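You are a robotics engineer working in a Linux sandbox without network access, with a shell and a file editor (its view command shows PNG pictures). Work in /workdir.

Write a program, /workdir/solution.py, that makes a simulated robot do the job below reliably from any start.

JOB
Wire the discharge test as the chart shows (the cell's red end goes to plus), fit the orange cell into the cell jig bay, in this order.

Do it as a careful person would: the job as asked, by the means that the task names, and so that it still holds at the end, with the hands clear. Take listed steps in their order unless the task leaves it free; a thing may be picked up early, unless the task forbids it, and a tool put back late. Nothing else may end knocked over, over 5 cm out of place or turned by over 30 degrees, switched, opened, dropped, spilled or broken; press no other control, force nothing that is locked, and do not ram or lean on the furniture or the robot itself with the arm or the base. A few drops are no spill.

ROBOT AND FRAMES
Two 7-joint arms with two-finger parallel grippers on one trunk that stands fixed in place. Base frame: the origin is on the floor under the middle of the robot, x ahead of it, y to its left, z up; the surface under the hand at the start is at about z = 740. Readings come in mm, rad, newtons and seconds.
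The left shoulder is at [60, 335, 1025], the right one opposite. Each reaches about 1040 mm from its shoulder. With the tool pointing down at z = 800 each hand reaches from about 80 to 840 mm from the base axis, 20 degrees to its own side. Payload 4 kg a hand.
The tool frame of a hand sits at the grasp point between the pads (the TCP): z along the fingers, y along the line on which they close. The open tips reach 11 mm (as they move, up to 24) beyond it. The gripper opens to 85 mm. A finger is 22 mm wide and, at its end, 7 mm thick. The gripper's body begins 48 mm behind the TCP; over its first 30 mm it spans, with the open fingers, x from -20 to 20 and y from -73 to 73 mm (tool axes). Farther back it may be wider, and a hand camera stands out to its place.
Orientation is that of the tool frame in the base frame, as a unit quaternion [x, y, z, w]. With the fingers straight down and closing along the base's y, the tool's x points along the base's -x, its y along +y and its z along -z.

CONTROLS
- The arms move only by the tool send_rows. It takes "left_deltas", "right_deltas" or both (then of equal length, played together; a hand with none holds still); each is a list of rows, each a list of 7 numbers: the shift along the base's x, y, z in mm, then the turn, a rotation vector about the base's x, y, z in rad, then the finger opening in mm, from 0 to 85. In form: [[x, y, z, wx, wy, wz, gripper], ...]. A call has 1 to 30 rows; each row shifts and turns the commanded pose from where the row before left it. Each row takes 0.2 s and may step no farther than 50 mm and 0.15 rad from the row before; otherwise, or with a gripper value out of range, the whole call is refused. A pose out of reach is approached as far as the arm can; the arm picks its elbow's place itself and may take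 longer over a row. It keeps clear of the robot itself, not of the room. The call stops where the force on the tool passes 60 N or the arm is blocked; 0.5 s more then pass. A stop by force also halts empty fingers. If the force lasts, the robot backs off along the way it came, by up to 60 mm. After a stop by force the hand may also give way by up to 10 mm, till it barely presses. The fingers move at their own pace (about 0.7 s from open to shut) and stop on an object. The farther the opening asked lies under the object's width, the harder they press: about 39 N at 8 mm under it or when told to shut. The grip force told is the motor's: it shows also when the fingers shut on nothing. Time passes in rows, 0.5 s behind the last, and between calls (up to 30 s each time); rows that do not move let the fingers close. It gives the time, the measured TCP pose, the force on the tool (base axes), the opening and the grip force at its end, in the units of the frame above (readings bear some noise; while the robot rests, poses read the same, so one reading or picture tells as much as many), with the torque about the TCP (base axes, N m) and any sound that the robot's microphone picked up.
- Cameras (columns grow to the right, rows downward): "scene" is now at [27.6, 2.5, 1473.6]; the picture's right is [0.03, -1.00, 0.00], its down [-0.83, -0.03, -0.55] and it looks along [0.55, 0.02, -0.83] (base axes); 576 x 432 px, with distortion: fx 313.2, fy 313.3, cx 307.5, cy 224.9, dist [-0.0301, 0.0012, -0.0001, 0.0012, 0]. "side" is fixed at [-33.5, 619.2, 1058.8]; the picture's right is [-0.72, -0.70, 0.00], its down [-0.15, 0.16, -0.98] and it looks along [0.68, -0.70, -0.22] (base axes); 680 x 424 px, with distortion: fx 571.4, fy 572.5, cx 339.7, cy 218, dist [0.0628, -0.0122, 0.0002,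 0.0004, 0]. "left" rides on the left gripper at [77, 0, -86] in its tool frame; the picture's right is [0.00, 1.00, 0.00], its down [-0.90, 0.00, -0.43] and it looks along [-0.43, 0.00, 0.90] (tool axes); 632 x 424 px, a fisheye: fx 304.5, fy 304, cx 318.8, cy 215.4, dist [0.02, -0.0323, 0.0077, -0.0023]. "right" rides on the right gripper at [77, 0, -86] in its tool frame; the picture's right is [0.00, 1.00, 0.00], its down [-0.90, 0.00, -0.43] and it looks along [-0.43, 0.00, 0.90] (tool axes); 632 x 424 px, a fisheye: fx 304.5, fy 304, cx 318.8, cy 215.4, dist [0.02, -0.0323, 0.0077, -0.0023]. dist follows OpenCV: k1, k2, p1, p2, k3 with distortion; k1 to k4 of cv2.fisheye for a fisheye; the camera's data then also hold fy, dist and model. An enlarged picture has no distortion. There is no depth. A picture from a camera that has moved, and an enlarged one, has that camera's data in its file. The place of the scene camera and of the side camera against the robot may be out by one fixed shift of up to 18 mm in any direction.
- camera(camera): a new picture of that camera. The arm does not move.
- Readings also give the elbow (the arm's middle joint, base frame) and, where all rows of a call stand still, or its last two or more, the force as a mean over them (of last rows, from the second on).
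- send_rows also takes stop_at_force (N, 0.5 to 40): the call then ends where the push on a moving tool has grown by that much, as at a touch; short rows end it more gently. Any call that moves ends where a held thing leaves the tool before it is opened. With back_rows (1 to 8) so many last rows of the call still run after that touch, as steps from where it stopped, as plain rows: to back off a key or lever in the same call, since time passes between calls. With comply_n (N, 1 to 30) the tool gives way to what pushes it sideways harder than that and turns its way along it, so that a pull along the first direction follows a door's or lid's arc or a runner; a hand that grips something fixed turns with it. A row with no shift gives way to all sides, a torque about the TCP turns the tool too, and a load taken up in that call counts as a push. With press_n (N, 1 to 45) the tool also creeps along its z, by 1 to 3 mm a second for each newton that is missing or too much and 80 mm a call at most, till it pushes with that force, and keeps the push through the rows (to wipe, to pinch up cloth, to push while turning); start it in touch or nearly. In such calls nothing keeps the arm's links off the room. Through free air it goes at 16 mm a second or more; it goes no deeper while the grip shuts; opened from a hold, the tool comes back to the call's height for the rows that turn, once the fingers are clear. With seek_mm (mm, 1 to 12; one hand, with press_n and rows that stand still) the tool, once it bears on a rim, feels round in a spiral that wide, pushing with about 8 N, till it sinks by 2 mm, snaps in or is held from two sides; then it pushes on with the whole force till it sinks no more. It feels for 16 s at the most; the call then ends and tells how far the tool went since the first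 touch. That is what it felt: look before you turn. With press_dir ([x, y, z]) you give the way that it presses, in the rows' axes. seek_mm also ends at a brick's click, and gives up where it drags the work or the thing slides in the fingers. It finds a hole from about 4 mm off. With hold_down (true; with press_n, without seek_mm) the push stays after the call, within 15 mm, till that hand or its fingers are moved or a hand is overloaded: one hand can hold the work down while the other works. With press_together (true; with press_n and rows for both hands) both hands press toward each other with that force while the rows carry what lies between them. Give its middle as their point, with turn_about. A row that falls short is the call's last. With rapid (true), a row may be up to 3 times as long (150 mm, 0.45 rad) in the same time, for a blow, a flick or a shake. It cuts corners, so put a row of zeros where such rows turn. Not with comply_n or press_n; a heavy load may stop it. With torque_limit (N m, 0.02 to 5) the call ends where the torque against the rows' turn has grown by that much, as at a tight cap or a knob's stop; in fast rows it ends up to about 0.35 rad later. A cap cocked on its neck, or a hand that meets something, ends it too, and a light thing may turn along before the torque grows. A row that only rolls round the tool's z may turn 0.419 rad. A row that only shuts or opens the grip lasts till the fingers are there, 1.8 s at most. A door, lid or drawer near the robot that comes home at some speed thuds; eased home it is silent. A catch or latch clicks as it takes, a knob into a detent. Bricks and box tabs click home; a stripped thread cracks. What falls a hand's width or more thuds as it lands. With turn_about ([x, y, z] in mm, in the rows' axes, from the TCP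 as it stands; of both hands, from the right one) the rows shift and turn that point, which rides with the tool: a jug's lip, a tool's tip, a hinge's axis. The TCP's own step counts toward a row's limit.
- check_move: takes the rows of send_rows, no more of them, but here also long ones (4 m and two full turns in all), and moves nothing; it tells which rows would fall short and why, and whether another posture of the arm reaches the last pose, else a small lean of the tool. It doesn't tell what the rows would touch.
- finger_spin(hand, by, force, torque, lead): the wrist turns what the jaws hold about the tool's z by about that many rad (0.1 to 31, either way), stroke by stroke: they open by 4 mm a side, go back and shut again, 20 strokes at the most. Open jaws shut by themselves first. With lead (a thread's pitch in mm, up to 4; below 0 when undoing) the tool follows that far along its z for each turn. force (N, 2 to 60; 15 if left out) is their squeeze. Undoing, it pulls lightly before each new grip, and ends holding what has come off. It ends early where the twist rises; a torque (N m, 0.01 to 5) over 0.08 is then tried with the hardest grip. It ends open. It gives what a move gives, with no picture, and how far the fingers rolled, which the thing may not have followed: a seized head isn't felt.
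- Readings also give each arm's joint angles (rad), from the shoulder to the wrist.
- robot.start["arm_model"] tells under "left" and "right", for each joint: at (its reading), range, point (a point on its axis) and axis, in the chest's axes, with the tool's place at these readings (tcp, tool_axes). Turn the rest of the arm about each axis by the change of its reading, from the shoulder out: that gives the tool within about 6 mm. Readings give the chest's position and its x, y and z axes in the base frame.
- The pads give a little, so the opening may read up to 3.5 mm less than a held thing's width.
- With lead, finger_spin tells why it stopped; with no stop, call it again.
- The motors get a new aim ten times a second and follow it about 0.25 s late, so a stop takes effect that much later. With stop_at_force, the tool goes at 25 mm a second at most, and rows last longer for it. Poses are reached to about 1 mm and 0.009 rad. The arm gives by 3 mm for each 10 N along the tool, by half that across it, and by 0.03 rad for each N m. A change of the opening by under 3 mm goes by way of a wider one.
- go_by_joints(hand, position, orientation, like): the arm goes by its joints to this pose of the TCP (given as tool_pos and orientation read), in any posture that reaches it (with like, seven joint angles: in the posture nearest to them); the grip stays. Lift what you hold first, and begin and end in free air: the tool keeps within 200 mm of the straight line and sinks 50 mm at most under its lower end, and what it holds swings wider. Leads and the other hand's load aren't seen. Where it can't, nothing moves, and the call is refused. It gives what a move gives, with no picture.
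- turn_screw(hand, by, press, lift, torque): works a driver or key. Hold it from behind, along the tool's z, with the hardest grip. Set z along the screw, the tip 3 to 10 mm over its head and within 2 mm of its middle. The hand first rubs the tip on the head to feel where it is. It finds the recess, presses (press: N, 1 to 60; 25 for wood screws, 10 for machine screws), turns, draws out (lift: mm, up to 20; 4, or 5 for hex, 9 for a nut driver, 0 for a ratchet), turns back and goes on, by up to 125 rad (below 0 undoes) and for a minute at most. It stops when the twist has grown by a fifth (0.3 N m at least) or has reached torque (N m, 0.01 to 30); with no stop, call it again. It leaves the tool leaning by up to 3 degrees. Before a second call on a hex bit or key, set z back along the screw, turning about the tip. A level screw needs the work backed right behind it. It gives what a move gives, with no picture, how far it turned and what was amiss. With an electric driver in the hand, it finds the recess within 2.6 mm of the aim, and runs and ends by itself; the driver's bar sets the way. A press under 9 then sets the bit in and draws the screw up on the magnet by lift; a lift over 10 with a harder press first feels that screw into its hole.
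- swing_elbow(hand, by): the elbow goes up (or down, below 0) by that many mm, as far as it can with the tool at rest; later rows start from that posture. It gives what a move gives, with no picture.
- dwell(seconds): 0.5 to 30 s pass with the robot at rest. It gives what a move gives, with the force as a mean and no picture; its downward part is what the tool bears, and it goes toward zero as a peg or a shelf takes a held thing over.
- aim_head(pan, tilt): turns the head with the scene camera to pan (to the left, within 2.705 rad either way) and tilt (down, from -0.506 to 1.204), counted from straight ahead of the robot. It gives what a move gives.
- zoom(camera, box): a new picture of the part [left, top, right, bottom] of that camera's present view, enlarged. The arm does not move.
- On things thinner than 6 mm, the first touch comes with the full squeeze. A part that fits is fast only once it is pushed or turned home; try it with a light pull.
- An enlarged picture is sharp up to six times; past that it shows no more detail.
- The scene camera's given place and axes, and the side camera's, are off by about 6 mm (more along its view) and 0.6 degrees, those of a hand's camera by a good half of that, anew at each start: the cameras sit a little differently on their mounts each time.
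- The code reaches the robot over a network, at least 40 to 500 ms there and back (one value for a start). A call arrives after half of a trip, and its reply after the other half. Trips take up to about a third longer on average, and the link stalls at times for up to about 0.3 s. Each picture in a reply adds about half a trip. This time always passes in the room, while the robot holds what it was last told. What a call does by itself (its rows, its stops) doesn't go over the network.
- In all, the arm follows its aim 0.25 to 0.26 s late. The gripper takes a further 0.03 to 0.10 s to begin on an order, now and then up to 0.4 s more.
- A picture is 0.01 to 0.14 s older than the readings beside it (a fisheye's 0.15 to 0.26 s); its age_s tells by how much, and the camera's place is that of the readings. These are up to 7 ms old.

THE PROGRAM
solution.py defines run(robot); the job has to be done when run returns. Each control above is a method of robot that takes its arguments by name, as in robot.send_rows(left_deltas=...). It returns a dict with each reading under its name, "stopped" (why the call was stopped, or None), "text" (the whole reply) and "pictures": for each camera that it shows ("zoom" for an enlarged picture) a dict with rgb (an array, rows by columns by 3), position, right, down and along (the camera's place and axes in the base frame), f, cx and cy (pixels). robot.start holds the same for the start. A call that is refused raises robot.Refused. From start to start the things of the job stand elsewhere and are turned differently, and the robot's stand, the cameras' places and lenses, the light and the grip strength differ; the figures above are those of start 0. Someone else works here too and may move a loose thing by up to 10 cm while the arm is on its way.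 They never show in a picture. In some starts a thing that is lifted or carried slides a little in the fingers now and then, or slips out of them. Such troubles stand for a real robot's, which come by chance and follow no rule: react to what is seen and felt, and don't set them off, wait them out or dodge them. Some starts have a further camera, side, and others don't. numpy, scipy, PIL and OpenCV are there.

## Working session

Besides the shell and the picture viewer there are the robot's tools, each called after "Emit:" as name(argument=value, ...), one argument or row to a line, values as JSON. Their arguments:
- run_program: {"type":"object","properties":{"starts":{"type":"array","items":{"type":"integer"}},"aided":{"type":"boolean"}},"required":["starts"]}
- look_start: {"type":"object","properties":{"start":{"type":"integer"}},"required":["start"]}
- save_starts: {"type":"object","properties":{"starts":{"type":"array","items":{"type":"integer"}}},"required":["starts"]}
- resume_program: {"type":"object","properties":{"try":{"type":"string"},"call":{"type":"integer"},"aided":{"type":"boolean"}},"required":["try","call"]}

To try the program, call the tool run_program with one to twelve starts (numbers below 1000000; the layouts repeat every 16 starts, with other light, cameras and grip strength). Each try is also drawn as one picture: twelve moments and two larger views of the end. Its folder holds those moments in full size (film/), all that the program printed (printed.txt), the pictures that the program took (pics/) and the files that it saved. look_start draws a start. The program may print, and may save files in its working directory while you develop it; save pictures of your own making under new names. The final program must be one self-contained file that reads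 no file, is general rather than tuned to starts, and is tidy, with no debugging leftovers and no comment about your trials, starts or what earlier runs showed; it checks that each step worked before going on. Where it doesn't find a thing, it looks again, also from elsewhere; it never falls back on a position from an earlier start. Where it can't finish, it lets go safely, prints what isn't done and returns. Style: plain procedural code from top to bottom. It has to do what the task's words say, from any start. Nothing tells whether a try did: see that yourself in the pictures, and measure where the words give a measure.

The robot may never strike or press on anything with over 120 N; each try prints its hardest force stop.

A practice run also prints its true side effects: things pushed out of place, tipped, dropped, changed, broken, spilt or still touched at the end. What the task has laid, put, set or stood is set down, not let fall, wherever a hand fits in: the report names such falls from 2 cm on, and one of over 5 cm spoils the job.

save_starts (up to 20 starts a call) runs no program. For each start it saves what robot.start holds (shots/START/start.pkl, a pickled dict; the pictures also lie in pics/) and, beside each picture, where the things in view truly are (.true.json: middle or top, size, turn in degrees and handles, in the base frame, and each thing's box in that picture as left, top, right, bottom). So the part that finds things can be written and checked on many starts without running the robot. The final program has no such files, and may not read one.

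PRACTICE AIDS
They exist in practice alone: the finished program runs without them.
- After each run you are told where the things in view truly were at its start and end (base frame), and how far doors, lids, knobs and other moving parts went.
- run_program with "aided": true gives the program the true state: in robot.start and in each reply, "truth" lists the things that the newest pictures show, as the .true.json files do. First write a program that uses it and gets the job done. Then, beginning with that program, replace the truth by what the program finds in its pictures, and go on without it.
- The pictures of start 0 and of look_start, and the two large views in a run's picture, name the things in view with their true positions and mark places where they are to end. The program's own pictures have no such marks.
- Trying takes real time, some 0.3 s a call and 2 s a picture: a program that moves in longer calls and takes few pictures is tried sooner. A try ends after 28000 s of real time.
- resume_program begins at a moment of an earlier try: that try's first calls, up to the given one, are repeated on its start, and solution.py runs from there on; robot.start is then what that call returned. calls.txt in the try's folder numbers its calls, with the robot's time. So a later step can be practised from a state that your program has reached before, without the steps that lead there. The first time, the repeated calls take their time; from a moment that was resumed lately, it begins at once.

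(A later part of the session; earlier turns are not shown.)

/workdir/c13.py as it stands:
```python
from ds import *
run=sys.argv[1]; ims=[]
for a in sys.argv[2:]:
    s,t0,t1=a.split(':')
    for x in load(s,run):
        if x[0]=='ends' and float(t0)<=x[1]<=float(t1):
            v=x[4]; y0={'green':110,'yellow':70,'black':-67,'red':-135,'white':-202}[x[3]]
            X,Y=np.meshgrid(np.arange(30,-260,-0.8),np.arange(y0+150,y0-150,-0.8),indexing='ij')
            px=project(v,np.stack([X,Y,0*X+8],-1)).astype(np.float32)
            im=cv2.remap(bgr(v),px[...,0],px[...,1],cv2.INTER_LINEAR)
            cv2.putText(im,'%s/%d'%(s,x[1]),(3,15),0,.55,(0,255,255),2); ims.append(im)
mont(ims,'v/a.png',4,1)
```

Emit:
run_program(
  starts=[100003,500019,100004,731236,200001,300002,400005,600006,700007,812343,900000,999995],
)

```text
start 100003: the program ran to its end; ended at 1615 s after 1008 calls; force stops 0; side effects: none; picture: runs/012_start100003/film.png
truly, at the start (base frame, mm): green jumper lead middle [358.0, 181.0, 743.0]; green plug middle [447.0, 226.0, 746.0], turned -86.0 degrees; green plug middle [451.0, 176.0, 746.0], turned -86.0 degrees; yellow jumper lead middle [346.0, 70.0, 743.0]; yellow plug middle [440.0, 93.0, 746.0], turned -91.0 degrees; yellow plug middle [439.0, 43.0, 746.0], turned -91.0 degrees; black jumper lead middle [329.0, -21.0, 743.0]; black plug middle [426.0, -7.0, 746.0], turned -97.0 degrees; black plug middle [420.0, -57.0, 746.0], turned -97.0 degrees; red jumper lead middle [313.0, -148.0, 743.0]; red plug middle [409.0, -149.0, 746.0], turned -105.0 degrees; red plug middle [396.0, -197.0, 746.0], turned -105.0 degrees; white jumper lead middle [290.0, -293.0, 743.0]; white plug middle [381.0, -258.0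, 746.0], turned -84.0 degrees; white plug middle [386.0, -307.0, 746.0], turned -84.0 degrees; orange cell middle [331.0, 235.0, 754.0], turned -104.0 degrees
truly, at the end (base frame, mm): green jumper lead middle [402.0, 89.0, 766.0]; green plug middle [493.0, 148.0, 776.0], turned -90.0 degrees; green plug middle [492.0, 48.0, 776.0], turned -90.0 degrees; yellow jumper lead middle [389.0, 95.0, 752.0]; yellow plug middle [493.0, 108.0, 776.0], turned -90.0 degrees; yellow plug middle [462.0, 31.0, 746.0], turned -113.0 degrees; black jumper lead middle [401.0, -80.0, 763.0]; black plug middle [493.0, -32.0, 776.0], turned -90.0 degrees; black plug middle [493.0, -127.0, 776.0], turned -90.0 degrees; red jumper lead middle [407.0, -147.0, 766.0]; red plug middle [493.0, -72.0, 776.0], turned -90.0 degrees; red plug middle [493.0, -222.0, 776.0], turned -90.0 degrees; white jumper lead middle [401.0, -214.0, 766.0]; white plug middle [493.0, -167.0, 776.0], turned -90.0 degrees; white plug middle [493.0, -262.0, 776.0], turned -90.0 degrees; orange cell middle [331.0, 235.0, 754.0], turned -104.0 degrees

start 500019: the program ran to its end; ended at 1743 s after 1056 calls; force stops 0; side effects: none; picture: runs/012_start500019/film.png
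truly, at the start (base frame, mm): green jumper lead middle [358.0, 181.0, 743.0]; green plug middle [447.0, 226.0, 746.0], turned -86.0 degrees; green plug middle [451.0, 176.0, 746.0], turned -86.0 degrees; yellow jumper lead middle [346.0, 70.0, 743.0]; yellow plug middle [440.0, 93.0, 746.0], turned -91.0 degrees; yellow plug middle [439.0, 43.0, 746.0], turned -91.0 degrees; black jumper lead middle [329.0, -21.0, 743.0]; black plug middle [426.0, -7.0, 746.0], turned -97.0 degrees; black plug middle [420.0, -57.0, 746.0], turned -97.0 degrees; red jumper lead middle [313.0, -148.0, 743.0]; red plug middle [409.0, -149.0, 746.0], turned -105.0 degrees; red plug middle [396.0, -197.0, 746.0], turned -105.0 degrees; white jumper lead middle [290.0, -293.0, 743.0]; white plug middle [381.0, -258.0, 746.0], turned -84.0 degrees; white plug middle [386.0, -307.0, 746.0], turned -84.0 degrees; orange cell middle [331.0, 235.0, 754.0], turned -104.0 degrees
truly, at the end (base frame, mm): green jumper lead middle [402.0, 90.0, 766.0]; green plug middle [493.0, 148.0, 776.0], turned -90.0 degrees; green plug middle [492.0, 48.0, 776.0], turned -90.0 degrees; yellow jumper lead middle [390.0, 94.0, 752.0]; yellow plug middle [493.0, 108.0, 776.0], turned -90.0 degrees; yellow plug middle [464.0, 30.0, 746.0], turned -113.0 degrees; black jumper lead middle [401.0, -80.0, 764.0]; black plug middle [493.0, -32.0, 776.0], turned -90.0 degrees; black plug middle [493.0, -127.0, 776.0], turned -90.0 degrees; red jumper lead middle [407.0, -147.0, 767.0]; red plug middle [493.0, -72.0, 776.0], turned -90.0 degrees; red plug middle [493.0, -222.0, 776.0], turned -90.0 degrees; white jumper lead middle [401.0, -214.0, 767.0]; white plug middle [493.0, -167.0, 776.0], turned -90.0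 degrees; white plug middle [493.0, -262.0, 776.0], turned -90.0 degrees; orange cell middle [331.0, 235.0, 754.0], turned -104.0 degrees

start 100004: the program ran to its end; ended at 960 s after 483 calls; force stops 0; side effects: none; picture: runs/012_start100004/film.png
truly, at the start (base frame, mm): green jumper lead middle [318.0, 182.0, 743.0]; green plug middle [413.0, 204.0, 746.0], turned -92.0 degrees; green plug middle [411.0, 154.0, 746.0], turned -92.0 degrees; yellow jumper lead middle [298.0, 70.0, 743.0]; yellow plug middle [383.0, 118.0, 746.0], turned -76.0 degrees; yellow plug middle [395.0, 69.0, 746.0], turned -76.0 degrees; black jumper lead middle [339.0, 18.0, 743.0]; black plug middle [438.0, 12.0, 746.0], turned -127.0 degrees; black plug middle [408.0, -28.0, 746.0], turned -127.0 degrees; red jumper lead middle [280.0, -83.0, 743.0]; red plug middle [377.0, -78.0, 746.0], turned -102.0 degrees; red plug middle [367.0, -127.0, 746.0], turned -102.0 degrees; white jumper lead middle [357.0, -264.0, 743.0]; white plug middle [435.0, -211.0, 746.0], turned -66.0 degrees; white plug middle [456.0, -256.0, 746.0], turned -66.0 degrees; orange cell middle [403.0, 265.0, 754.0], turned -83.0 degrees
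truly, at the end (base frame, mm): green jumper lead middle [403.0, 149.0, 761.0]; green plug middle [493.0, 198.0, 776.0], turned -90.0 degrees; green plug middle [493.0, 98.0, 776.0], turned -90.0 degrees; yellow jumper lead middle [401.0, 108.0, 765.0]; yellow plug middle [493.0, 158.0, 776.0], turned -90.0 degrees; yellow plug middle [493.0, 58.0, 776.0], turned -91.0 degrees; black jumper lead middle [408.0, -46.0, 768.0]; black plug middle [493.0, 18.0, 776.0], turned -90.0 degrees; black plug middle [493.0, -77.0, 776.0], turned -90.0 degrees; red jumper lead middle [408.0, -97.0, 762.0]; red plug middle [493.0, -22.0, 776.0], turned -90.0 degrees; red plug middle [493.0, -172.0, 776.0], turned -90.0 degrees; white jumper lead middle [401.0, -159.0, 765.0]; white plug middle [493.0, -117.0, 776.0], turned -90.0 degrees; white plug middle [493.0, -212.0, 776.0], turned -90.0 degrees; orange cell middle [541.0, 38.0, 817.0], turned -180.0 degrees

start 731236: the program ran to its end; ended at 1124 s after 585 calls; force stops 0; side effects: none; picture: runs/012_start731236/film.png
truly, at the start (base frame, mm): green jumper lead middle [318.0, 182.0, 743.0]; green plug middle [413.0, 204.0, 746.0], turned -92.0 degrees; green plug middle [411.0, 154.0, 746.0], turned -92.0 degrees; yellow jumper lead middle [298.0, 70.0, 743.0]; yellow plug middle [383.0, 117.0, 746.0], turned -76.0 degrees; yellow plug middle [395.0, 69.0, 746.0], turned -76.0 degrees; black jumper lead middle [339.0, 18.0, 743.0]; black plug middle [438.0, 12.0, 746.0], turned -127.0 degrees; black plug middle [408.0, -28.0, 746.0], turned -127.0 degrees; red jumper lead middle [280.0, -83.0, 743.0]; red plug middle [377.0, -78.0, 746.0], turned -102.0 degrees; red plug middle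 [367.0, -127.0, 746.0], turned -102.0 degrees; white jumper lead middle [357.0, -265.0, 743.0]; white plug middle [435.0, -211.0, 746.0], turned -66.0 degrees; white plug middle [456.0, -257.0, 746.0], turned -66.0 degrees; orange cell middle [403.0, 265.0, 754.0], turned -83.0 degrees
truly, at the end (base frame, mm): green jumper lead middle [403.0, 149.0, 760.0]; green plug middle [493.0, 198.0, 776.0], turned -90.0 degrees; green plug middle [493.0, 98.0, 776.0], turned -90.0 degrees; yellow jumper lead middle [402.0, 108.0, 761.0]; yellow plug middle [493.0, 158.0, 776.0], turned -90.0 degrees; yellow plug middle [493.0, 58.0, 776.0], turned -90.0 degrees; black jumper lead middle [407.0, -48.0, 767.0]; black plug middle [493.0, 18.0, 776.0], turned -90.0 degrees; black plug middle [493.0, -77.0, 776.0], turned -90.0 degrees; red jumper lead middle [408.0, -97.0, 762.0]; red plug middle [493.0, -22.0, 776.0], turned -90.0 degrees; red plug middle [493.0, -172.0, 776.0], turned -90.0 degrees; white jumper lead middle [401.0, -159.0, 764.0]; white plug middle [493.0, -117.0, 776.0], turned -90.0 degrees; white plug middle [493.0, -212.0, 776.0], turned -90.0 degrees; orange cell middle [540.0, 39.0, 817.0], turned -180.0 degrees

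start 200001: the program ran to its end; ended at 753 s after 441 calls; force stops 0; side effects: none; picture: runs/012_start200001/film.png
truly, at the start (base frame, mm): green jumper lead middle [331.0, 204.0, 743.0]; green plug middle [428.0, 211.0, 746.0], turned -101.0 degrees; green plug middle [419.0, 162.0, 746.0], turned -100.0 degrees; yellow jumper lead middle [308.0, 40.0, 743.0]; yellow plug middle [380.0, 105.0, 746.0], turned -62.0 degrees; yellow plug middle [403.0, 61.0, 746.0], turned -62.0 degrees; black jumper lead middle [330.0, -26.0, 746.0]; black plug middle [423.0, -3.0, 746.0], turned -88.0 degrees; black plug middle [424.0, -53.0, 746.0], turned -88.0 degrees; red jumper lead middle [263.0, -65.0, 743.0]; red plug middle [360.0, -68.0, 746.0], turned -106.0 degrees; red plug middle [346.0, -116.0, 746.0], turned -106.0 degrees; white jumper lead middle [335.0, -185.0, 743.0]; white plug middle [432.0, -179.0, 746.0], turned -101.0 degrees; white plug middle [422.0, -228.0, 746.0], turned -101.0 degrees; orange cell middle [474.0, 284.0, 754.0], turned -74.0 degrees
truly, at the end (base frame, mm): green jumper lead middle [401.0, 148.0, 764.0]; green plug middle [493.0, 198.0, 776.0], turned -90.0 degrees; green plug middle [493.0, 98.0, 776.0], turned -90.0 degrees; yellow jumper lead middle [401.0, 108.0, 766.0]; yellow plug middle [493.0, 158.0, 776.0], turned -90.0 degrees; yellow plug middle [493.0, 58.0, 776.0], turned -90.0 degrees; black jumper lead middle [401.0, -27.0, 764.0]; black plug middle [493.0, 18.0, 776.0], turned -90.0 degrees; black plug middle [493.0, -77.0, 776.0], turned -90.0 degrees; red jumper lead middle [407.0, -95.0, 767.0]; red plug middle [493.0, -22.0, 776.0], turned -90.0 degrees; red plug middle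 [493.0, -172.0, 776.0], turned -91.0 degrees; white jumper lead middle [401.0, -164.0, 767.0]; white plug middle [493.0, -117.0, 776.0], turned -90.0 degrees; white plug middle [493.0, -212.0, 776.0], turned -90.0 degrees; orange cell middle [541.0, 38.0, 817.0], turned 180.0 degrees

start 300002: the program ran to its end; ended at 728 s after 471 calls; force stops 0; side effects: none; picture: runs/012_start300002/film.png
truly, at the start (base frame, mm): green jumper lead middle [384.0, 187.0, 743.0]; green plug middle [480.0, 195.0, 746.0], turned -100.0 degrees; green plug middle [472.0, 146.0, 746.0], turned -100.0 degrees; yellow jumper lead middle [451.0, 117.0, 743.0]; yellow plug middle [550.0, 129.0, 746.0], turned -103.0 degrees; yellow plug middle [539.0, 80.0, 746.0], turned -103.0 degrees; black jumper lead middle [414.0, -49.0, 743.0]; black plug middle [495.0, 8.0, 746.0], turned -69.0 degrees; black plug middle [510.0, -39.0, 746.0], turned -70.0 degrees; red jumper lead middle [434.0, -67.0, 744.0]; red plug middle [528.0, -88.0, 746.0], turned -118.0 degrees; red plug middle [505.0, -133.0, 746.0], turned -117.0 degrees; white jumper lead middle [358.0, -178.0, 742.0]; white plug middle [455.0, -181.0, 746.0], turned -107.0 degrees; white plug middle [440.0, -229.0, 746.0], turned -107.0 degrees; orange cell middle [529.0, 275.0, 754.0], turned -98.0 degrees
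truly, at the end (base frame, mm): green jumper lead middle [501.0, 149.0, 763.0]; green plug middle [593.0, 198.0, 776.0], turned -90.0 degrees; green plug middle [593.0, 98.0, 776.0], turned -91.0 degrees; yellow jumper lead middle [502.0, 102.0, 762.0]; yellow plug middle [593.0, 158.0, 776.0], turned -90.0 degrees; yellow plug middle [593.0, 58.0, 776.0], turned -90.0 degrees; black jumper lead middle [501.0, -28.0, 761.0]; black plug middle [593.0, 18.0, 776.0], turned -90.0 degrees; black plug middle [592.0, -77.0, 776.0], turned -91.0 degrees; red jumper lead middle [507.0, -97.0, 766.0]; red plug middle [593.0, -22.0, 776.0], turned -90.0 degrees; red plug middle [593.0, -172.0, 776.0], turned -90.0 degrees; white jumper lead middle [501.0, -164.0, 767.0]; white plug middle [593.0, -117.0, 776.0], turned -90.0 degrees; white plug middle [593.0, -212.0, 776.0], turned -90.0 degrees; orange cell middle [639.0, 39.0, 817.0], turned -180.0 degrees

start 400005: the program ran to its end; ended at 810 s after 472 calls; force stops 0; side effects: none; picture: runs/012_start400005/film.png
truly, at the start (base frame, mm): green jumper lead middle [331.0, 152.0, 743.0]; green plug middle [416.0, 199.0, 746.0], turned -76.0 degrees; green plug middle [428.0, 150.0, 746.0], turned -76.0 degrees; yellow jumper lead middle [366.0, 89.0, 743.0]; yellow plug middle [462.0, 104.0, 746.0], turned -96.0 degrees; yellow plug middle [457.0, 54.0, 746.0], turned -96.0 degrees; black jumper lead middle [412.0, 1.0, 743.0]; black plug middle [509.0, 9.0, 746.0], turned -100.0 degrees; black plug middle [500.0, -40.0, 746.0], turned -100.0 degrees; red jumper lead middle [320.0, -70.0, 743.0]; red plug middle [417.0, -72.0, 746.0], turned -106.0 degrees; red plug middle [403.0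, -120.0, 746.0], turned -106.0 degrees; white jumper lead middle [408.0, -132.0, 743.0]; white plug middle [505.0, -125.0, 746.0], turned -101.0 degrees; white plug middle [495.0, -174.0, 746.0], turned -101.0 degrees; orange cell middle [393.0, 255.0, 754.0], turned -79.0 degrees
truly, at the end (base frame, mm): green jumper lead middle [458.0, 144.0, 764.0]; green plug middle [543.0, 198.0, 776.0], turned -90.0 degrees; green plug middle [543.0, 98.0, 776.0], turned -90.0 degrees; yellow jumper lead middle [451.0, 108.0, 765.0]; yellow plug middle [543.0, 158.0, 776.0], turned -90.0 degrees; yellow plug middle [543.0, 58.0, 776.0], turned -90.0 degrees; black jumper lead middle [452.0, -30.0, 760.0]; black plug middle [543.0, 18.0, 776.0], turned -90.0 degrees; black plug middle [543.0, -77.0, 776.0], turned -90.0 degrees; red jumper lead middle [462.0, -89.0, 761.0]; red plug middle [543.0, -22.0, 776.0], turned -90.0 degrees; red plug middle [543.0, -172.0, 776.0], turned -91.0 degrees; white jumper lead middle [451.0, -165.0, 765.0]; white plug middle [543.0, -117.0, 776.0], turned -90.0 degrees; white plug middle [543.0, -212.0, 776.0], turned -90.0 degrees; orange cell middle [591.0, 37.0, 817.0], turned -179.0 degrees

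start 600006: the program ran to its end; ended at 840 s after 467 calls; force stops 0; side effects: none; picture: runs/012_start600006/film.png
truly, at the start (base frame, mm): green jumper lead middle [387.0, 153.0, 743.0]; green plug middle [484.0, 151.0, 746.0], turned -107.0 degrees; green plug middle [470.0, 103.0, 746.0], turned -107.0 degrees; yellow jumper lead middle [391.0, 39.0, 743.0]; yellow plug middle [485.0, 64.0, 746.0], turned -90.0 degrees; yellow plug middle [485.0, 14.0, 746.0], turned -90.0 degrees; black jumper lead middle [350.0, -32.0, 743.0]; black plug middle [447.0, -28.0, 746.0], turned -102.0 degrees; black plug middle [437.0, -77.0, 746.0], turned -102.0 degrees; red jumper lead middle [403.0, -105.0, 743.0]; red plug middle [500.0, -99.0, 746.0], turned -104.0 degrees; red plug middle [489.0, -147.0, 746.0], turned -103.0 degrees; white jumper lead middle [352.0, -274.0, 743.0]; white plug middle [449.0, -269.0, 746.0], turned -102.0 degrees; white plug middle [438.0, -318.0, 746.0], turned -102.0 degrees; orange cell middle [368.0, 208.0, 754.0], turned -86.0 degrees
truly, at the end (base frame, mm): green jumper lead middle [523.0, 89.0, 822.0]; green plug middle [542.0, 148.0, 776.0], turned -90.0 degrees; green plug middle [540.0, 48.0, 776.0], turned -90.0 degrees; yellow jumper lead middle [451.0, 58.0, 765.0]; yellow plug middle [543.0, 108.0, 776.0], turned -90.0 degrees; yellow plug middle [543.0, 8.0, 776.0], turned -90.0 degrees; black jumper lead middle [455.0, -71.0, 757.0]; black plug middle [543.0, -32.0, 776.0], turned -90.0 degrees; black plug middle [543.0, -127.0, 776.0], turned -91.0 degrees; red jumper lead middle [457.0, -149.0, 765.0]; red plug middle [543.0, -72.0, 776.0], turned -90.0 degrees; red plug middle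 [543.0, -222.0, 776.0], turned -90.0 degrees; white jumper lead middle [451.0, -214.0, 766.0]; white plug middle [543.0, -167.0, 776.0], turned -90.0 degrees; white plug middle [543.0, -262.0, 776.0], turned -90.0 degrees; orange cell middle [590.0, -12.0, 817.0], turned -180.0 degrees

start 700007: the program ran to its end; ended at 720 s after 450 calls; force stops 0; side effects: none; picture: runs/012_start700007/film.png
truly, at the start (base frame, mm): green jumper lead middle [281.0, 172.0, 743.0]; green plug middle [378.0, 166.0, 746.0], turned -108.0 degrees; green plug middle [364.0, 122.0, 746.0], turned -105.0 degrees; yellow jumper lead middle [349.0, 84.0, 743.0]; yellow plug middle [446.0, 90.0, 746.0], turned -99.0 degrees; yellow plug middle [435.0, 41.0, 746.0], turned -102.0 degrees; black jumper lead middle [348.0, -34.0, 743.0]; black plug middle [440.0, -2.0, 746.0], turned -86.0 degrees; black plug middle [443.0, -52.0, 746.0], turned -86.0 degrees; red jumper lead middle [344.0, -162.0, 743.0]; red plug middle [440.0, -149.0, 746.0], turned -97.0 degrees; red plug middle [433.0, -199.0, 746.0], turned -97.0 degrees; white jumper lead middle [293.0, -290.0, 743.0]; white plug middle [360.0, -220.0, 746.0], turned -58.0 degrees; white plug middle [386.0, -262.0, 746.0], turned -58.0 degrees; orange cell middle [373.0, 221.0, 754.0], turned -91.0 degrees
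truly, at the end (base frame, mm): green jumper lead middle [422.0, 75.0, 802.0]; green plug middle [493.0, 148.0, 776.0], turned -89.0 degrees; green plug middle [490.0, 48.0, 776.0], turned -89.0 degrees; yellow jumper lead middle [401.0, 58.0, 765.0]; yellow plug middle [493.0, 108.0, 776.0], turned -90.0 degrees; yellow plug middle [493.0, 8.0, 776.0], turned -90.0 degrees; black jumper lead middle [401.0, -79.0, 762.0]; black plug middle [493.0, -32.0, 776.0], turned -90.0 degrees; black plug middle [493.0, -127.0, 776.0], turned -90.0 degrees; red jumper lead middle [407.0, -147.0, 766.0]; red plug middle [493.0, -72.0, 776.0], turned -90.0 degrees; red plug middle [493.0, -222.0, 776.0], turned -90.0 degrees; white jumper lead middle [401.0, -214.0, 767.0]; white plug middle [493.0, -167.0, 776.0], turned -90.0 degrees; white plug middle [493.0, -262.0, 776.0], turned -90.0 degrees; orange cell middle [539.0, -11.0, 817.0], turned -180.0 degrees

start 812343: the program ran to its end; ended at 938 s after 537 calls; force stops 0; side effects: none; picture: runs/012_start812343/film.png
truly, at the start (base frame, mm): green jumper lead middle [281.0, 172.0, 743.0]; green plug middle [378.0, 166.0, 746.0], turned -108.0 degrees; green plug middle [364.0, 122.0, 746.0], turned -105.0 degrees; yellow jumper lead middle [349.0, 84.0, 743.0]; yellow plug middle [446.0, 90.0, 746.0], turned -99.0 degrees; yellow plug middle [435.0, 41.0, 746.0], turned -102.0 degrees; black jumper lead middle [348.0, -34.0, 743.0]; black plug middle [440.0, -2.0, 746.0], turned -86.0 degrees; black plug middle [443.0, -52.0, 746.0], turned -86.0 degrees; red jumper lead middle [344.0, -162.0, 743.0]; red plug middle [440.0, -149.0, 746.0], turned -97.0 degrees; red plug middle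 [433.0, -199.0, 746.0], turned -97.0 degrees; white jumper lead middle [293.0, -290.0, 743.0]; white plug middle [360.0, -220.0, 746.0], turned -58.0 degrees; white plug middle [386.0, -262.0, 746.0], turned -58.0 degrees; orange cell middle [373.0, 221.0, 754.0], turned -91.0 degrees
truly, at the end (base frame, mm): green jumper lead middle [427.0, 69.0, 781.0]; green plug middle [493.0, 148.0, 776.0], turned -90.0 degrees; green plug middle [492.0, 48.0, 776.0], turned -90.0 degrees; yellow jumper lead middle [402.0, 52.0, 764.0]; yellow plug middle [493.0, 108.0, 776.0], turned -90.0 degrees; yellow plug middle [493.0, 8.0, 776.0], turned -90.0 degrees; black jumper lead middle [401.0, -80.0, 763.0]; black plug middle [493.0, -32.0, 776.0], turned -90.0 degrees; black plug middle [493.0, -127.0, 776.0], turned -90.0 degrees; red jumper lead middle [407.0, -143.0, 766.0]; red plug middle [493.0, -72.0, 776.0], turned -90.0 degrees; red plug middle [493.0, -222.0, 776.0], turned -91.0 degrees; white jumper lead middle [401.0, -215.0, 766.0]; white plug middle [493.0, -167.0, 776.0], turned -90.0 degrees; white plug middle [493.0, -262.0, 776.0], turned -90.0 degrees; orange cell middle [541.0, -12.0, 817.0], turned -180.0 degrees

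start 900000: the program ran to its end; ended at 684 s after 435 calls; force stops 0; side effects: none; picture: runs/012_start900000/film.png
truly, at the start (base frame, mm): green jumper lead middle [391.0, 186.0, 743.0]; green plug middle [487.0, 205.0, 746.0], turned -94.0 degrees; green plug middle [484.0, 155.0, 746.0], turned -93.0 degrees; yellow jumper lead middle [456.0, 118.0, 743.0]; yellow plug middle [553.0, 103.0, 746.0], turned -116.0 degrees; yellow plug middle [531.0, 58.0, 746.0], turned -116.0 degrees; black jumper lead middle [409.0, -54.0, 743.0]; black plug middle [483.0, 9.0, 746.0], turned -65.0 degrees; black plug middle [504.0, -36.0, 746.0], turned -65.0 degrees; red jumper lead middle [435.0, -124.0, 743.0]; red plug middle [526.0, -91.0, 746.0], turned -85.0 degrees; red plug middle [530.0, -141.0, 746.0], turned -85.0 degrees; white jumper lead middle [452.0, -256.0, 743.0]; white plug middle [531.0, -200.0, 746.0], turned -69.0 degrees; white plug middle [549.0, -246.0, 746.0], turned -69.0 degrees; orange cell middle [540.0, 271.0, 754.0], turned -109.0 degrees
truly, at the end (base frame, mm): green jumper lead middle [504.0, 142.0, 761.0]; green plug middle [593.0, 198.0, 776.0], turned -90.0 degrees; green plug middle [593.0, 98.0, 776.0], turned -90.0 degrees; yellow jumper lead middle [503.0, 106.0, 760.0]; yellow plug middle [593.0, 158.0, 776.0], turned -90.0 degrees; yellow plug middle [593.0, 58.0, 776.0], turned -90.0 degrees; black jumper lead middle [501.0, -30.0, 763.0]; black plug middle [593.0, 18.0, 776.0], turned -90.0 degrees; black plug middle [593.0, -77.0, 776.0], turned -90.0 degrees; red jumper lead middle [507.0, -97.0, 766.0]; red plug middle [593.0, -22.0, 776.0], turned -90.0 degrees; red plug middle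 [593.0, -172.0, 776.0], turned -90.0 degrees; white jumper lead middle [501.0, -164.0, 767.0]; white plug middle [593.0, -117.0, 776.0], turned -90.0 degrees; white plug middle [593.0, -212.0, 776.0], turned -90.0 degrees; orange cell middle [639.0, 38.0, 817.0], turned -180.0 degrees

start 999995: the program ran to its end; ended at 801 s after 446 calls; force stops 0; side effects: none; picture: runs/012_start999995/film.png
truly, at the start (base frame, mm): green jumper lead middle [304.0, 196.0, 743.0]; green plug middle [400.0, 213.0, 746.0], turned -94.0 degrees; green plug middle [396.0, 163.0, 746.0], turned -94.0 degrees; yellow jumper lead middle [318.0, 91.0, 743.0]; yellow plug middle [415.0, 104.0, 746.0], turned -97.0 degrees; yellow plug middle [409.0, 54.0, 746.0], turned -97.0 degrees; black jumper lead middle [350.0, -40.0, 743.0]; black plug middle [432.0, 13.0, 746.0], turned -72.0 degrees; black plug middle [448.0, -35.0, 746.0], turned -72.0 degrees; red jumper lead middle [342.0, -112.0, 743.0]; red plug middle [436.0, -86.0, 746.0], turned -89.0 degrees; red plug middle [436.0, -136.0, 746.0], turned -89.0 degrees; white jumper lead middle [236.0, -183.0, 740.0]; white plug middle [331.0, -163.0, 746.0], turned -93.0 degrees; white plug middle [328.0, -213.0, 746.0], turned -93.0 degrees; orange cell middle [410.0, 275.0, 754.0], turned -69.0 degrees
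truly, at the end (base frame, mm): green jumper lead middle [408.0, 144.0, 764.0]; green plug middle [493.0, 198.0, 776.0], turned -90.0 degrees; green plug middle [493.0, 98.0, 776.0], turned -90.0 degrees; yellow jumper lead middle [401.0, 108.0, 765.0]; yellow plug middle [493.0, 158.0, 776.0], turned -90.0 degrees; yellow plug middle [493.0, 58.0, 776.0], turned -90.0 degrees; black jumper lead middle [402.0, -27.0, 760.0]; black plug middle [493.0, 18.0, 776.0], turned -90.0 degrees; black plug middle [493.0, -77.0, 776.0], turned -90.0 degrees; red jumper lead middle [407.0, -97.0, 765.0]; red plug middle [493.0, -22.0, 776.0], turned -90.0 degrees; red plug middle [493.0, -172.0, 776.0], turned -90.0 degrees; white jumper lead middle [401.0, -164.0, 766.0]; white plug middle [493.0, -117.0, 776.0], turned -90.0 degrees; white plug middle [493.0, -212.0, 776.0], turned -90.0 degrees; orange cell middle [541.0, 39.0, 817.0], turned 179.0 degrees
```

```bash
cd /workdir; cat > lg3.sh <<'EOF'
#!/bin/bash
python3 lg2.py $@ | sed -E 's/^== ([^ ]*).*/== \1/' | grep -vE '^[0-9]+ [^ ]+ [^ ]+ P\([^)]*\) 2.0 [lr] w=1[12].[0-9] IN *(\|[A-Z+-]+=-?[01]\.[05] [A-Z+-]+=-?[01]\.[05])?$' | sed -E 's/\|[A-Z+-]+=-?[01]\.[05] [A-Z+-]+=-?[01]\.[05]//g; s/([0-9]\.[0-9])[0-9]{5,}/\1/g' | cut -c1-260
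EOF
chmod +x lg3.sh; ./lg3.sh 012_start100003 0 800; ./lg3.sh 012_start600006,012_start700007,012_start812343,012_start731236,012_start100004,012_start400005,012_start300002
```

```text
== 012_start100003
178 V+=- S+=- P(-68,56,5 y-2 p5 r6) -4.7 l 
246 V+=0.0 S+=- P(-48,47,6 y-23 p0 r6) -2.6 l short(-62,53,54>-59,52,38) w=0.0 +25.7 plug_in False 
271 V+=0.0 S+=- P(-47,48,6 y-23 p0 r5) -2.6 l C -4.1(-132,81,-1 w92 t-29) short(-60,51,54>-59,52,38) w=0.0 +25.4 plug_in False 
295 V+=0.0 S+=- P(-47,47,6 y-24 p0 r6) -2.6 l C -4.3(-132,82,-1 w95 t-30) short(-62,52,54>-59,52,38) w=0.0 +25.5 plug_in False 
319 V+=0.0 S+=- P(-47,48,6 y-24 p0 r8) -2.7 l short(-61,51,53>-59,53,38) w=0.0 +24.7 plug_in False 
344 V+=0.0 S+=- P(-48,47,6 y-24 p0 r6) -2.6 l C -3.7(-132,81,-1 w95 t-29) short(-60,52,54>-59,52,38) w=0.0 +25.7 plug_in False 
369 V+=0.0 S+=- P(-47,47,6 y-24 p0 r7) -2.6 l C -3.3(-136,84,-1 w99 t-34) short(-59,53,54>-59,52,38) w=0.0 +26.2 plug_in False 
393 V+=0.0 S+=- P(-47,47,6 y-24 p0 r6) -2.5 l short(-59,54,54>-59,52,38) w=0.0 +25.5 plug_in False 
417 V+=0.0 S+=- P(-47,47,6 y-24 p0 r6) -2.6 l C -3.5(-133,82,-1 w94 t-30) short(-63,53,53>-59,52,38) w=0.0 +24.9 plug_in False |V+=0.0 S+=-
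725 OUT=0.0 L-=- P(-104,-286,6 y-62 p0 r2) 2.0 r w=11.9 IN  
784 V+=0.0 S+=- P(-47,47,6 y-23 p0 r6) -2.6 l short(-60,51,54>-59,52,38) w=0.0 +25.7 plug_in False
== 012_start600006
190 V+=- S+=- P(-73,75,6 y1 p0 r-5) -2.1 l w=11.9 IN  *the arm was blocked hand o short(21,95,96>74,70,170) 
248 V+=1.5 S+=- *the arm was blocked; the c short(5,100,106>21,95,150) *the arm was blocked; the c short(-62,83,83>-33,70,224) C 2.8(-85,45,0 w38 t-42) spot -858 y-42 w=2.2 laid 
311 V+=0.0 S+=- P(-94,11,6 y-54 p0 r5) 1.7 r d10 w=12.0 IN  
384 F-=- IN=- P(-121,-63,6 y-13 p0 r-0) -1.2 r w=11.9 IN  
501 F+=- L+=- P(-70,-133,6 y-14 p0 r3) 0.8 r o17 w=12.0 IN  
553 F+=- L+=0.0 P(-55,-101,6 y36 p0 r-3) 1.0 r s50 d70 w=11.9 IN  
673 OUT=0.5 L-=- P(-107,-295,6 y-65 p0 r1) 2.0 r w=11.9 IN  |V-=0.5 S-=2.5
752 OUT=0.5 L-=0.0 plus 90 cell -182.2 220.2 12.7 -175.8 w=70.1 carried True cell 39.8 0.7 78.1 90.5 pressed True cell 39.6 0.7 78 89.9 |V-=0.5 S-=2.5
837 OUT=0.5 L-=0.0
== 012_start700007
72 V-=- S-=- P(-144,136,6 y-16 p0 r1) 0.1 l w=11.9 IN  
176 V+=- S+=- P(-72,55,6 y-13 p0 r7) -2.9 l w=12.0 IN  *the arm was blocked; the c short(-41,25,113>-32,19,150) *the arm was blocked; the c short(-7,37,86>74,70,170) 
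245 V+=- S+=3.5 *the arm was blocked; the c short(-19,41,116>-7,37,150) w=12.2 IN RESEAT 
365 F-=- IN=0.0 P(-62,1,6 y41 p0 r-4) 1.8 r d20 w=11.9 IN  
570 OUT=0.5 L-=- P(-83,-254,8 y-47 p0 r2) 2.0 r w=11.9 *it sank and bears again or IN  |V-=-0.5 S-=2.5
639 OUT=0.0 L-=0.5 plus 90 cell -127.1 232.8 13 178.7 w=70.0 carried True cell 39.4 1.4 77.5 90.2 pressed True cell 39.4 1.5 77.2 90.0 |V-=-0.5 S-=2.5
717 OUT=0.0 L-=0.5
== 012_start812343
74 V-=- S-=- P(-144,136,6 y-16 p0 r2) 0.1 l w=11.6 IN  
183 V+=- S+=- P(-72,55,6 y-12 p0 r6) -2.9 l w=12.1 *it sank and bears again or pushed False -3.2 0.3 2.1 12.1 plug_in False 
303 V+=0.0 S+=- P(-52,44,6 y-27 p0 r5) -3.1 l s30 d30 C 1.6(-143,89,-1 w106 t-38) spot -13556 y-68 w=3.3 laid 
360 V+=-0.5 S+=- P(-125,59,6 y-68 p0 r4) 1.5 r s40 d40 w=12.2 IN  
498 F-=- IN=0.0 P(-62,0,6 y41 p0 r-4) 1.8 r d20 w=12.1 IN  
663 OUT=- L-=- P(-147,-212,6 y32 p0 r-1) 0.7 r s60 d60 short(-204,-269,147>-236,-268,145) w=0.0 +117.5 plug_in False 
688 OUT=- L-=- P(-121,-254,6 y31 p0 r3) 1.1 r s60 d60 w=11.9 IN  
756 OUT=- L-=0.0 P(-111,-147,6 y63 p0 r-2) 1.3 l s40 d60 w=12.0 IN  
848 OUT=0.5 L-=0.5 plus 90 cell -127.2 232.9 13.1 178.6 w=69.8 carried True cell 40.1 0.6 77.2 89.9 pressed True cell 40.2 0.5 77.7 90.4 
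934 OUT=0.0 L-=0.0
== 012_start731236
206 V+=- S+=- P(-125,77,6 y15 p0 r-3) -3.2 l s20 d50 
288 V+=- S+=0.0 P(-126,80,5 y19 p-7 r-4) 1.0 l o17 s30 d50 w=0.0 plug_in False 
327 V+=- S+=0.0 P(-87,134,6 y52 p0 r-6) 1.8 l d20 w=12.4 pushed False 2.4 -0.6 -0.1 12.4 *heard: pop plug_in False 
402 V+=- S+=0.0 P(-99,118,7 y57 p-5 r-6) 2.0 l C 2.3(-135,67,1 w66 t48) spot -75114 y38 w=3.2 laid 
469 V+=- S+=-0.5 P(-79,120,8 y43 p-10 r-7) 1.8 l w=11.9 IN  
660 F+=- L+=- P(-132,-114,6 y-11 p0 r-2) -2.8 r w=0.0 +8.8 plug_in False 
757 F+=- L+=0.0 P(-107,-108,6 y58 p0 r-4) 1.2 l s50 d70 w=2.8 plug_in False 
942 OUT=0.0 L-=- P(-59,-266,6 y-36 p0 r2) 1.4 r w=11.9 IN  
1025 OUT=0.0 L-=0.0 plus 90 cell -97.3 227.5 13.3 -172.7 w=70.0 carried True cell 39.7 2 78.1 89.9 pressed True cell 39.6 2 77.6 89.8 
1121 OUT=0.0 L-=0.0
== 012_start100004
207 V+=- S+=- P(-124,77,6 y15 p0 r-4) -2.6 l s20 d50 w=12.0 IN  
281 V+=-1.0 S+=- P(-93,18,6 y-53 p0 r6) 1.7 r d10 w=11.8 IN  
480 F+=- L+=- P(-131,-115,6 y-11 p0 r-1) -2.8 r w=0.0 +7.2 plug_in False 
581 F+=- L+=-0.5 P(-105,-108,6 y58 p0 r-5) 1.2 l s50 d70 w=3.2 plug_in False 
770 OUT=0.0 L-=- P(-61,-265,6 y-37 p0 r2) 1.4 r w=11.8 IN  
854 OUT=0.0 L-=-0.5 plus 90 cell -96.3 227 12.5 -172.7 w=70.1 carried True cell 40.4 0.2 77.3 89.8 pressed True cell 40.7 0.4 77.3 89.7 
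955 OUT=0.0 L-=-0.5
== 012_start400005
168 V+=- S+=- P(-95,66,6 y-5 p0 r-0) 1.0 l s60 d80 w=12.1 IN  
391 F+=- L+=- P(-155,-155,6 y-16 p0 r3) -0.0 r w=11.9 IN  
441 F+=- L+=0.0 P(-104,-103,6 y58 p0 r-6) 1.4 l s20 d50 w=12.0 *it sank and bears again or pushed False -2.2 1.9 3.7 12.0 plug_in False 
602 OUT=- L-=- P(-63,-210,6 y-11 p0 r0) 1.3 r s60 d60 w=11.8 IN  
658 OUT=- L-=0.0 P(-68,-161,6 y39 p0 r-2) 1.3 r s40 d60 w=11.9 IN  
732 OUT=0.0 L-=0.5 plus 90 cell -157 216.9 12.5 -168.7 w=69.7 carried True cell 40.4 -0.7 77.1 90.8 pressed True cell 40.1 -0.8 76.9 90.5 
807 OUT=0.0 L-=0.5
== 012_start300002
63 V-=- S-=- P(-136,110,6 y-10 p0 r3) -1.5 l w=12.0 IN  
213 V+=0.0 S+=- P(-51,37,6 y-32 p0 r7) -0.4 l w=12.2 IN  
372 F+=- L+=- P(-76,-119,6 y-33 p0 r-1) 0.7 r s60 d80 w=12.1 short(-140,-75,37>-153,-70,36) plug_in False 
412 F+=- L+=- P(-124,-82,6 y-24 p0 r0) -2.0 r d10 w=12.2 IN  
569 OUT=0.0 L-=- P(-146,-272,9 y-79 p-1 r1) 2.0 r w=11.9 *it sank and bears again or IN  
643 OUT=0.0 L-=0.0 plus 90 cell -71.3 236.9 12.5 172.2 w=69.9 carried True cell 38.7 0.5 78 90.4 pressed True cell 38.9 0.3 78 90.0 
725 OUT=0.0 L-=0.0
```

```bash
cd /workdir && python3 c13.py 012 100003:150:520 600006:150:400 700007:150:350
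```

```text
(no output)
```

View /workdir/v/a.png

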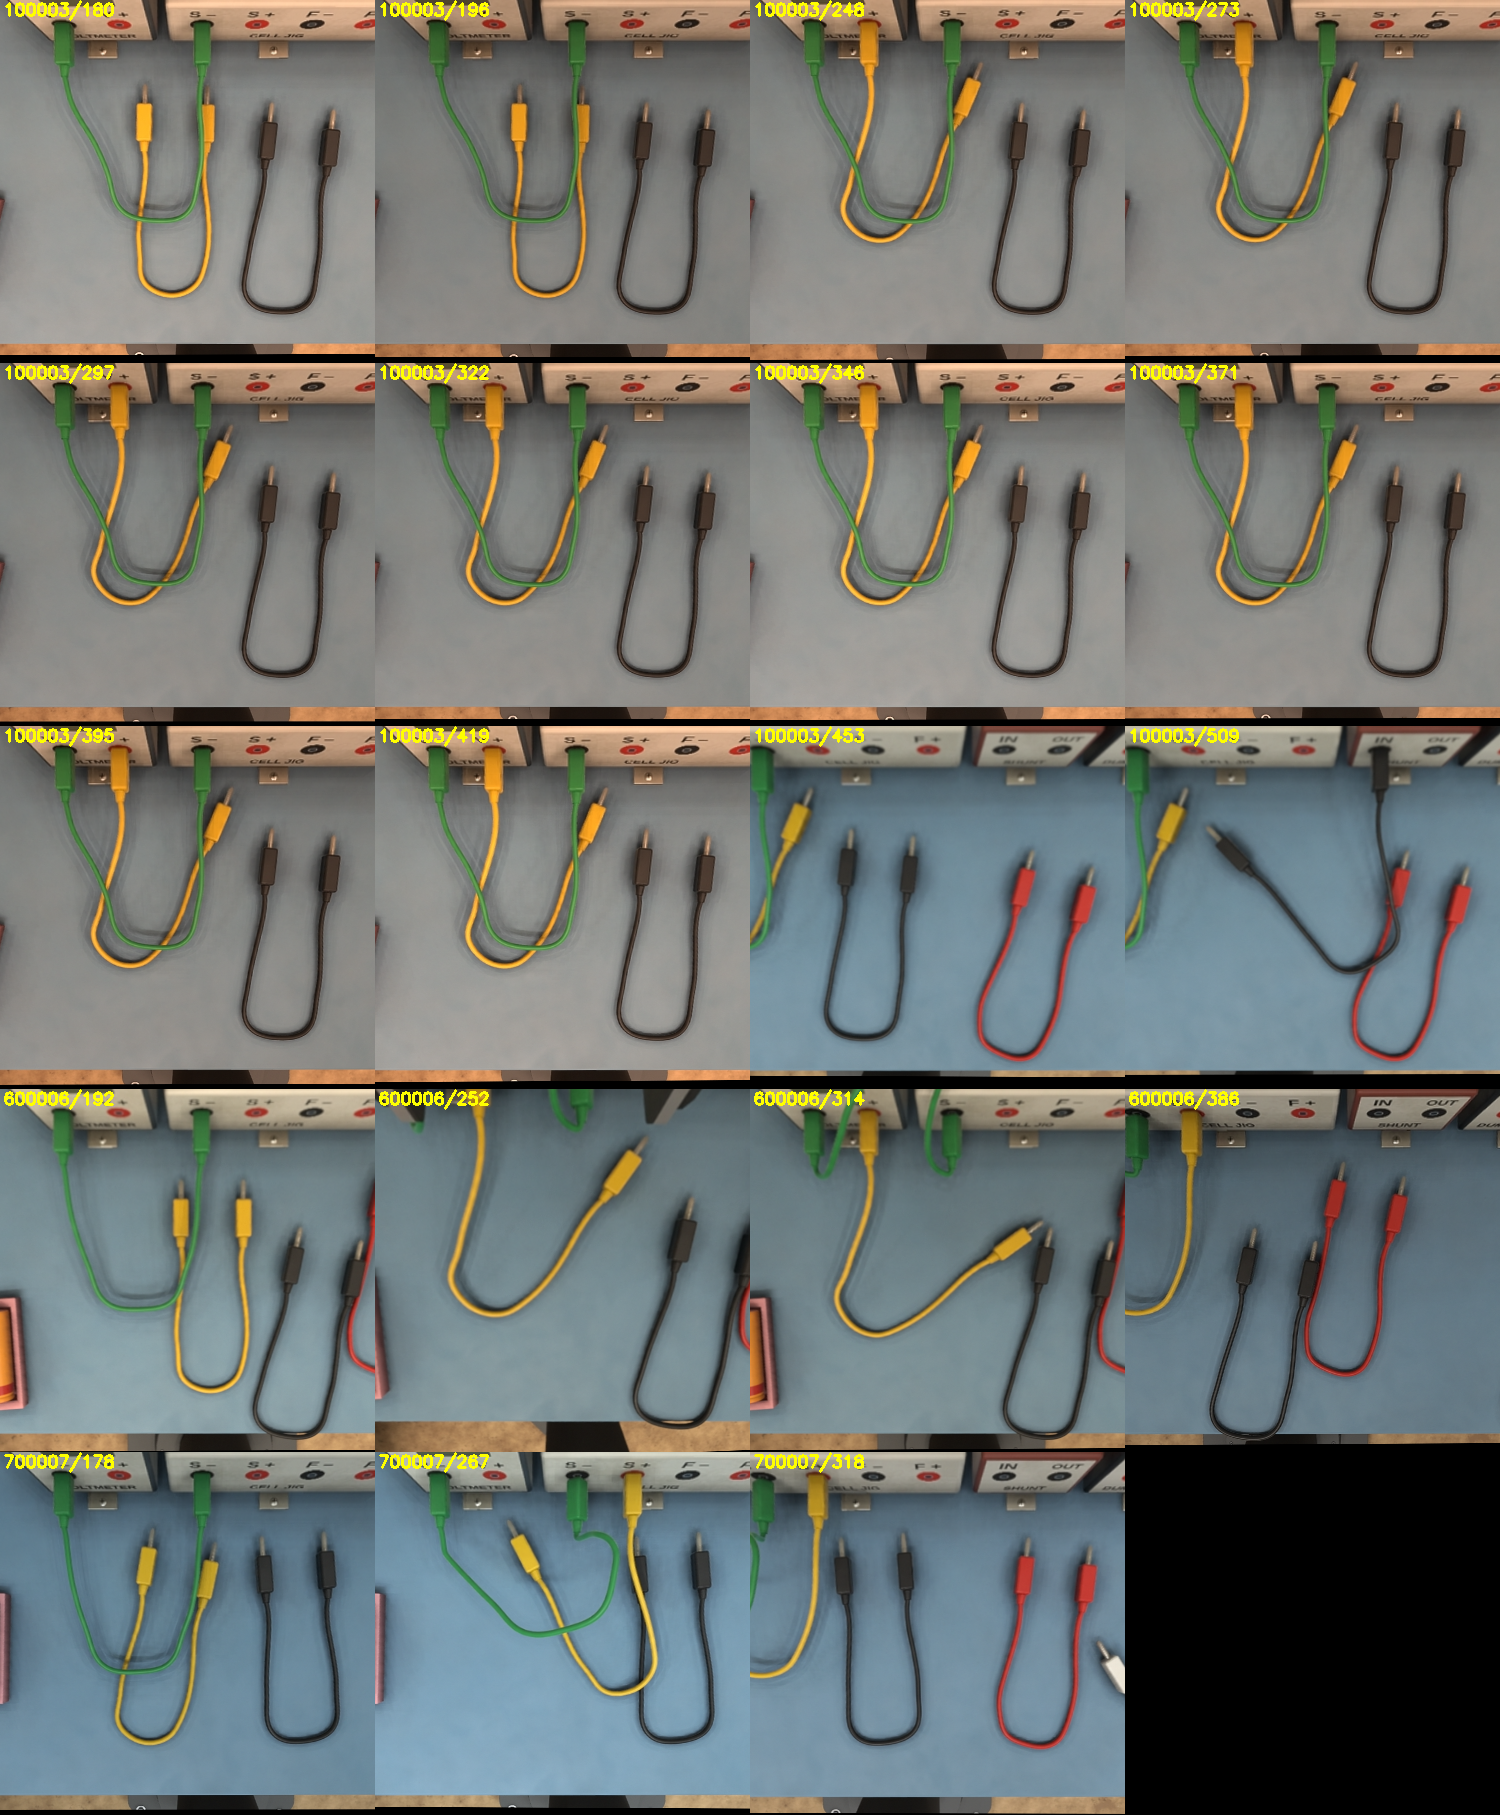

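```bash
cd /workdir && grep -E "short|blocked" runs/012_start600006/out.txt runs/012_start700007/out.txt | cut -d: -f2- | cut -c1-220; echo; grep -E "short" runs/012_start812343/out.txt runs/012_start300002/out.txt| cut -d: -f2- | cut -c1-220; grep -B3 -A6 "heard: pop" runs/012_start731236/out.txt | cut -c1-200; ls runs/012_start600006 runs/012_start600006/film; ls runs/012_start600006/pics | wc -l
```

```text
      * 248.0 left [21.3 94.9 95.8] ['stopped in row 5 (left hand): the arm was blocked (hand on something outside); the commanded pose is now the m']
        move short  248.0 [ 74.  70. 170.] [21.3 94.9 95.8] [-11.7, 5.5, -3.8] 84.9
      * 250.6 left [  5.1  99.9 106. ] ['stopped in row 2 (left hand): the arm was blocked; the commanded pose is now the measured one']
        move short  250.6 [ 21.3  94.9 150. ] [  5.1  99.9 106. ] [-7.7, 2.3, -8.9] 83.8
      * 252.4 left [-61.5  83.2  83. ] ['stopped in row 6 (left hand): the arm was blocked; the commanded pose is now the measured one']
        move short  252.4 [-33.  70. 224.] [-61.5  83.2  83. ] [-5.1, -1.2, -11.4] 85.2
        move short   21.9 [ -63.6 -159.7  128.2] [ -57.7 -164.   128.2] [-0.1, 0.1, -0.8] 85.4
      * 243.0 left [-41.4  25.2 112.6] ['stopped in row 2 (left hand): the arm was blocked; the commanded pose is now the measured one']
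        move short  243.0 [-32.3  19.2 150. ] [-41.4  25.2 112.6] [-5.7, 4.0, -14.2] 21.7
      * 244.6 left [-7.4 37.1 85.5] ['stopped in row 5 (left hand): the arm was blocked; the commanded pose is now the measured one']
        move short  244.6 [ 74.  70. 170.] [-7.4 37.1 85.5] [-12.6, -6.8, -6.9] 82.7
      * 246.6 left [-18.8  40.9 116.2] ['stopped in row 2 (left hand): the arm was blocked; the commanded pose is now the measured one']
        move short  246.6 [ -7.4  37.1 150. ] [-18.8  40.9 116.2] [-7.3, -1.1, -9.5] 23.6

        move short   20.7 [ -63.6 -159.7  128.2] [ -56.5 -163.1  127.1] [-0.2, -0.3, 0.0] 85.4
        move short  683.2 [-236.  -268.3  144.9] [-204.2 -269.4  146.7] [-0.6, -0.1, 0.3] 19.9
        move short  402.7 [-152.6  -69.6   36. ] [-140.2  -75.4   36.7] [2.4, -1.6, 0.2] 12.1
         plug [-87.3 133.5   6.   51.5   0.   -5.9] room 1.8 l o20 s0 d20
 358.8   took 12.4 [-0.7 -0.3 -0.1]
 384.3   pushed False [ 2.4 -0.6 -0.1] 12.4
      * 385.8 left [-53.  120.   57.5] ['heard: pop']
 397.4   plug_in False
 402.0 yellow gaps {'V+': None, 'S+': np.float64(0.0)}
 405.4   ends [array([-100.,  118.,    6.,   60.,    0.,    0.])]
         plug [-98.7 118.2   6.9  56.9  -4.8  -5.9] room 2.0 l o20 s0 d0
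         pinch 2.3 [-135.3   67.     1. ] way 66 toward 48
 428.4   spot -75,114 y38
runs/012_start600006:
calls.txt
data.pkl
film
film.png
out.txt
pics
printed.txt
solution.py

runs/012_start600006/film:
00_0s.png
01_45s.png
02_71s.png
03_110s.png
04_141s.png
05_204s.png
06_256s.png
07_357s.png
08_450s.png
09_622s.png
10_731s.png
11_840s.png
204
```

```bash
cd /workdir && python3 c13.py 012 731236:200:480 731236:655:800 812343:660:700 300002:370:420
```

```text
(no output)
```

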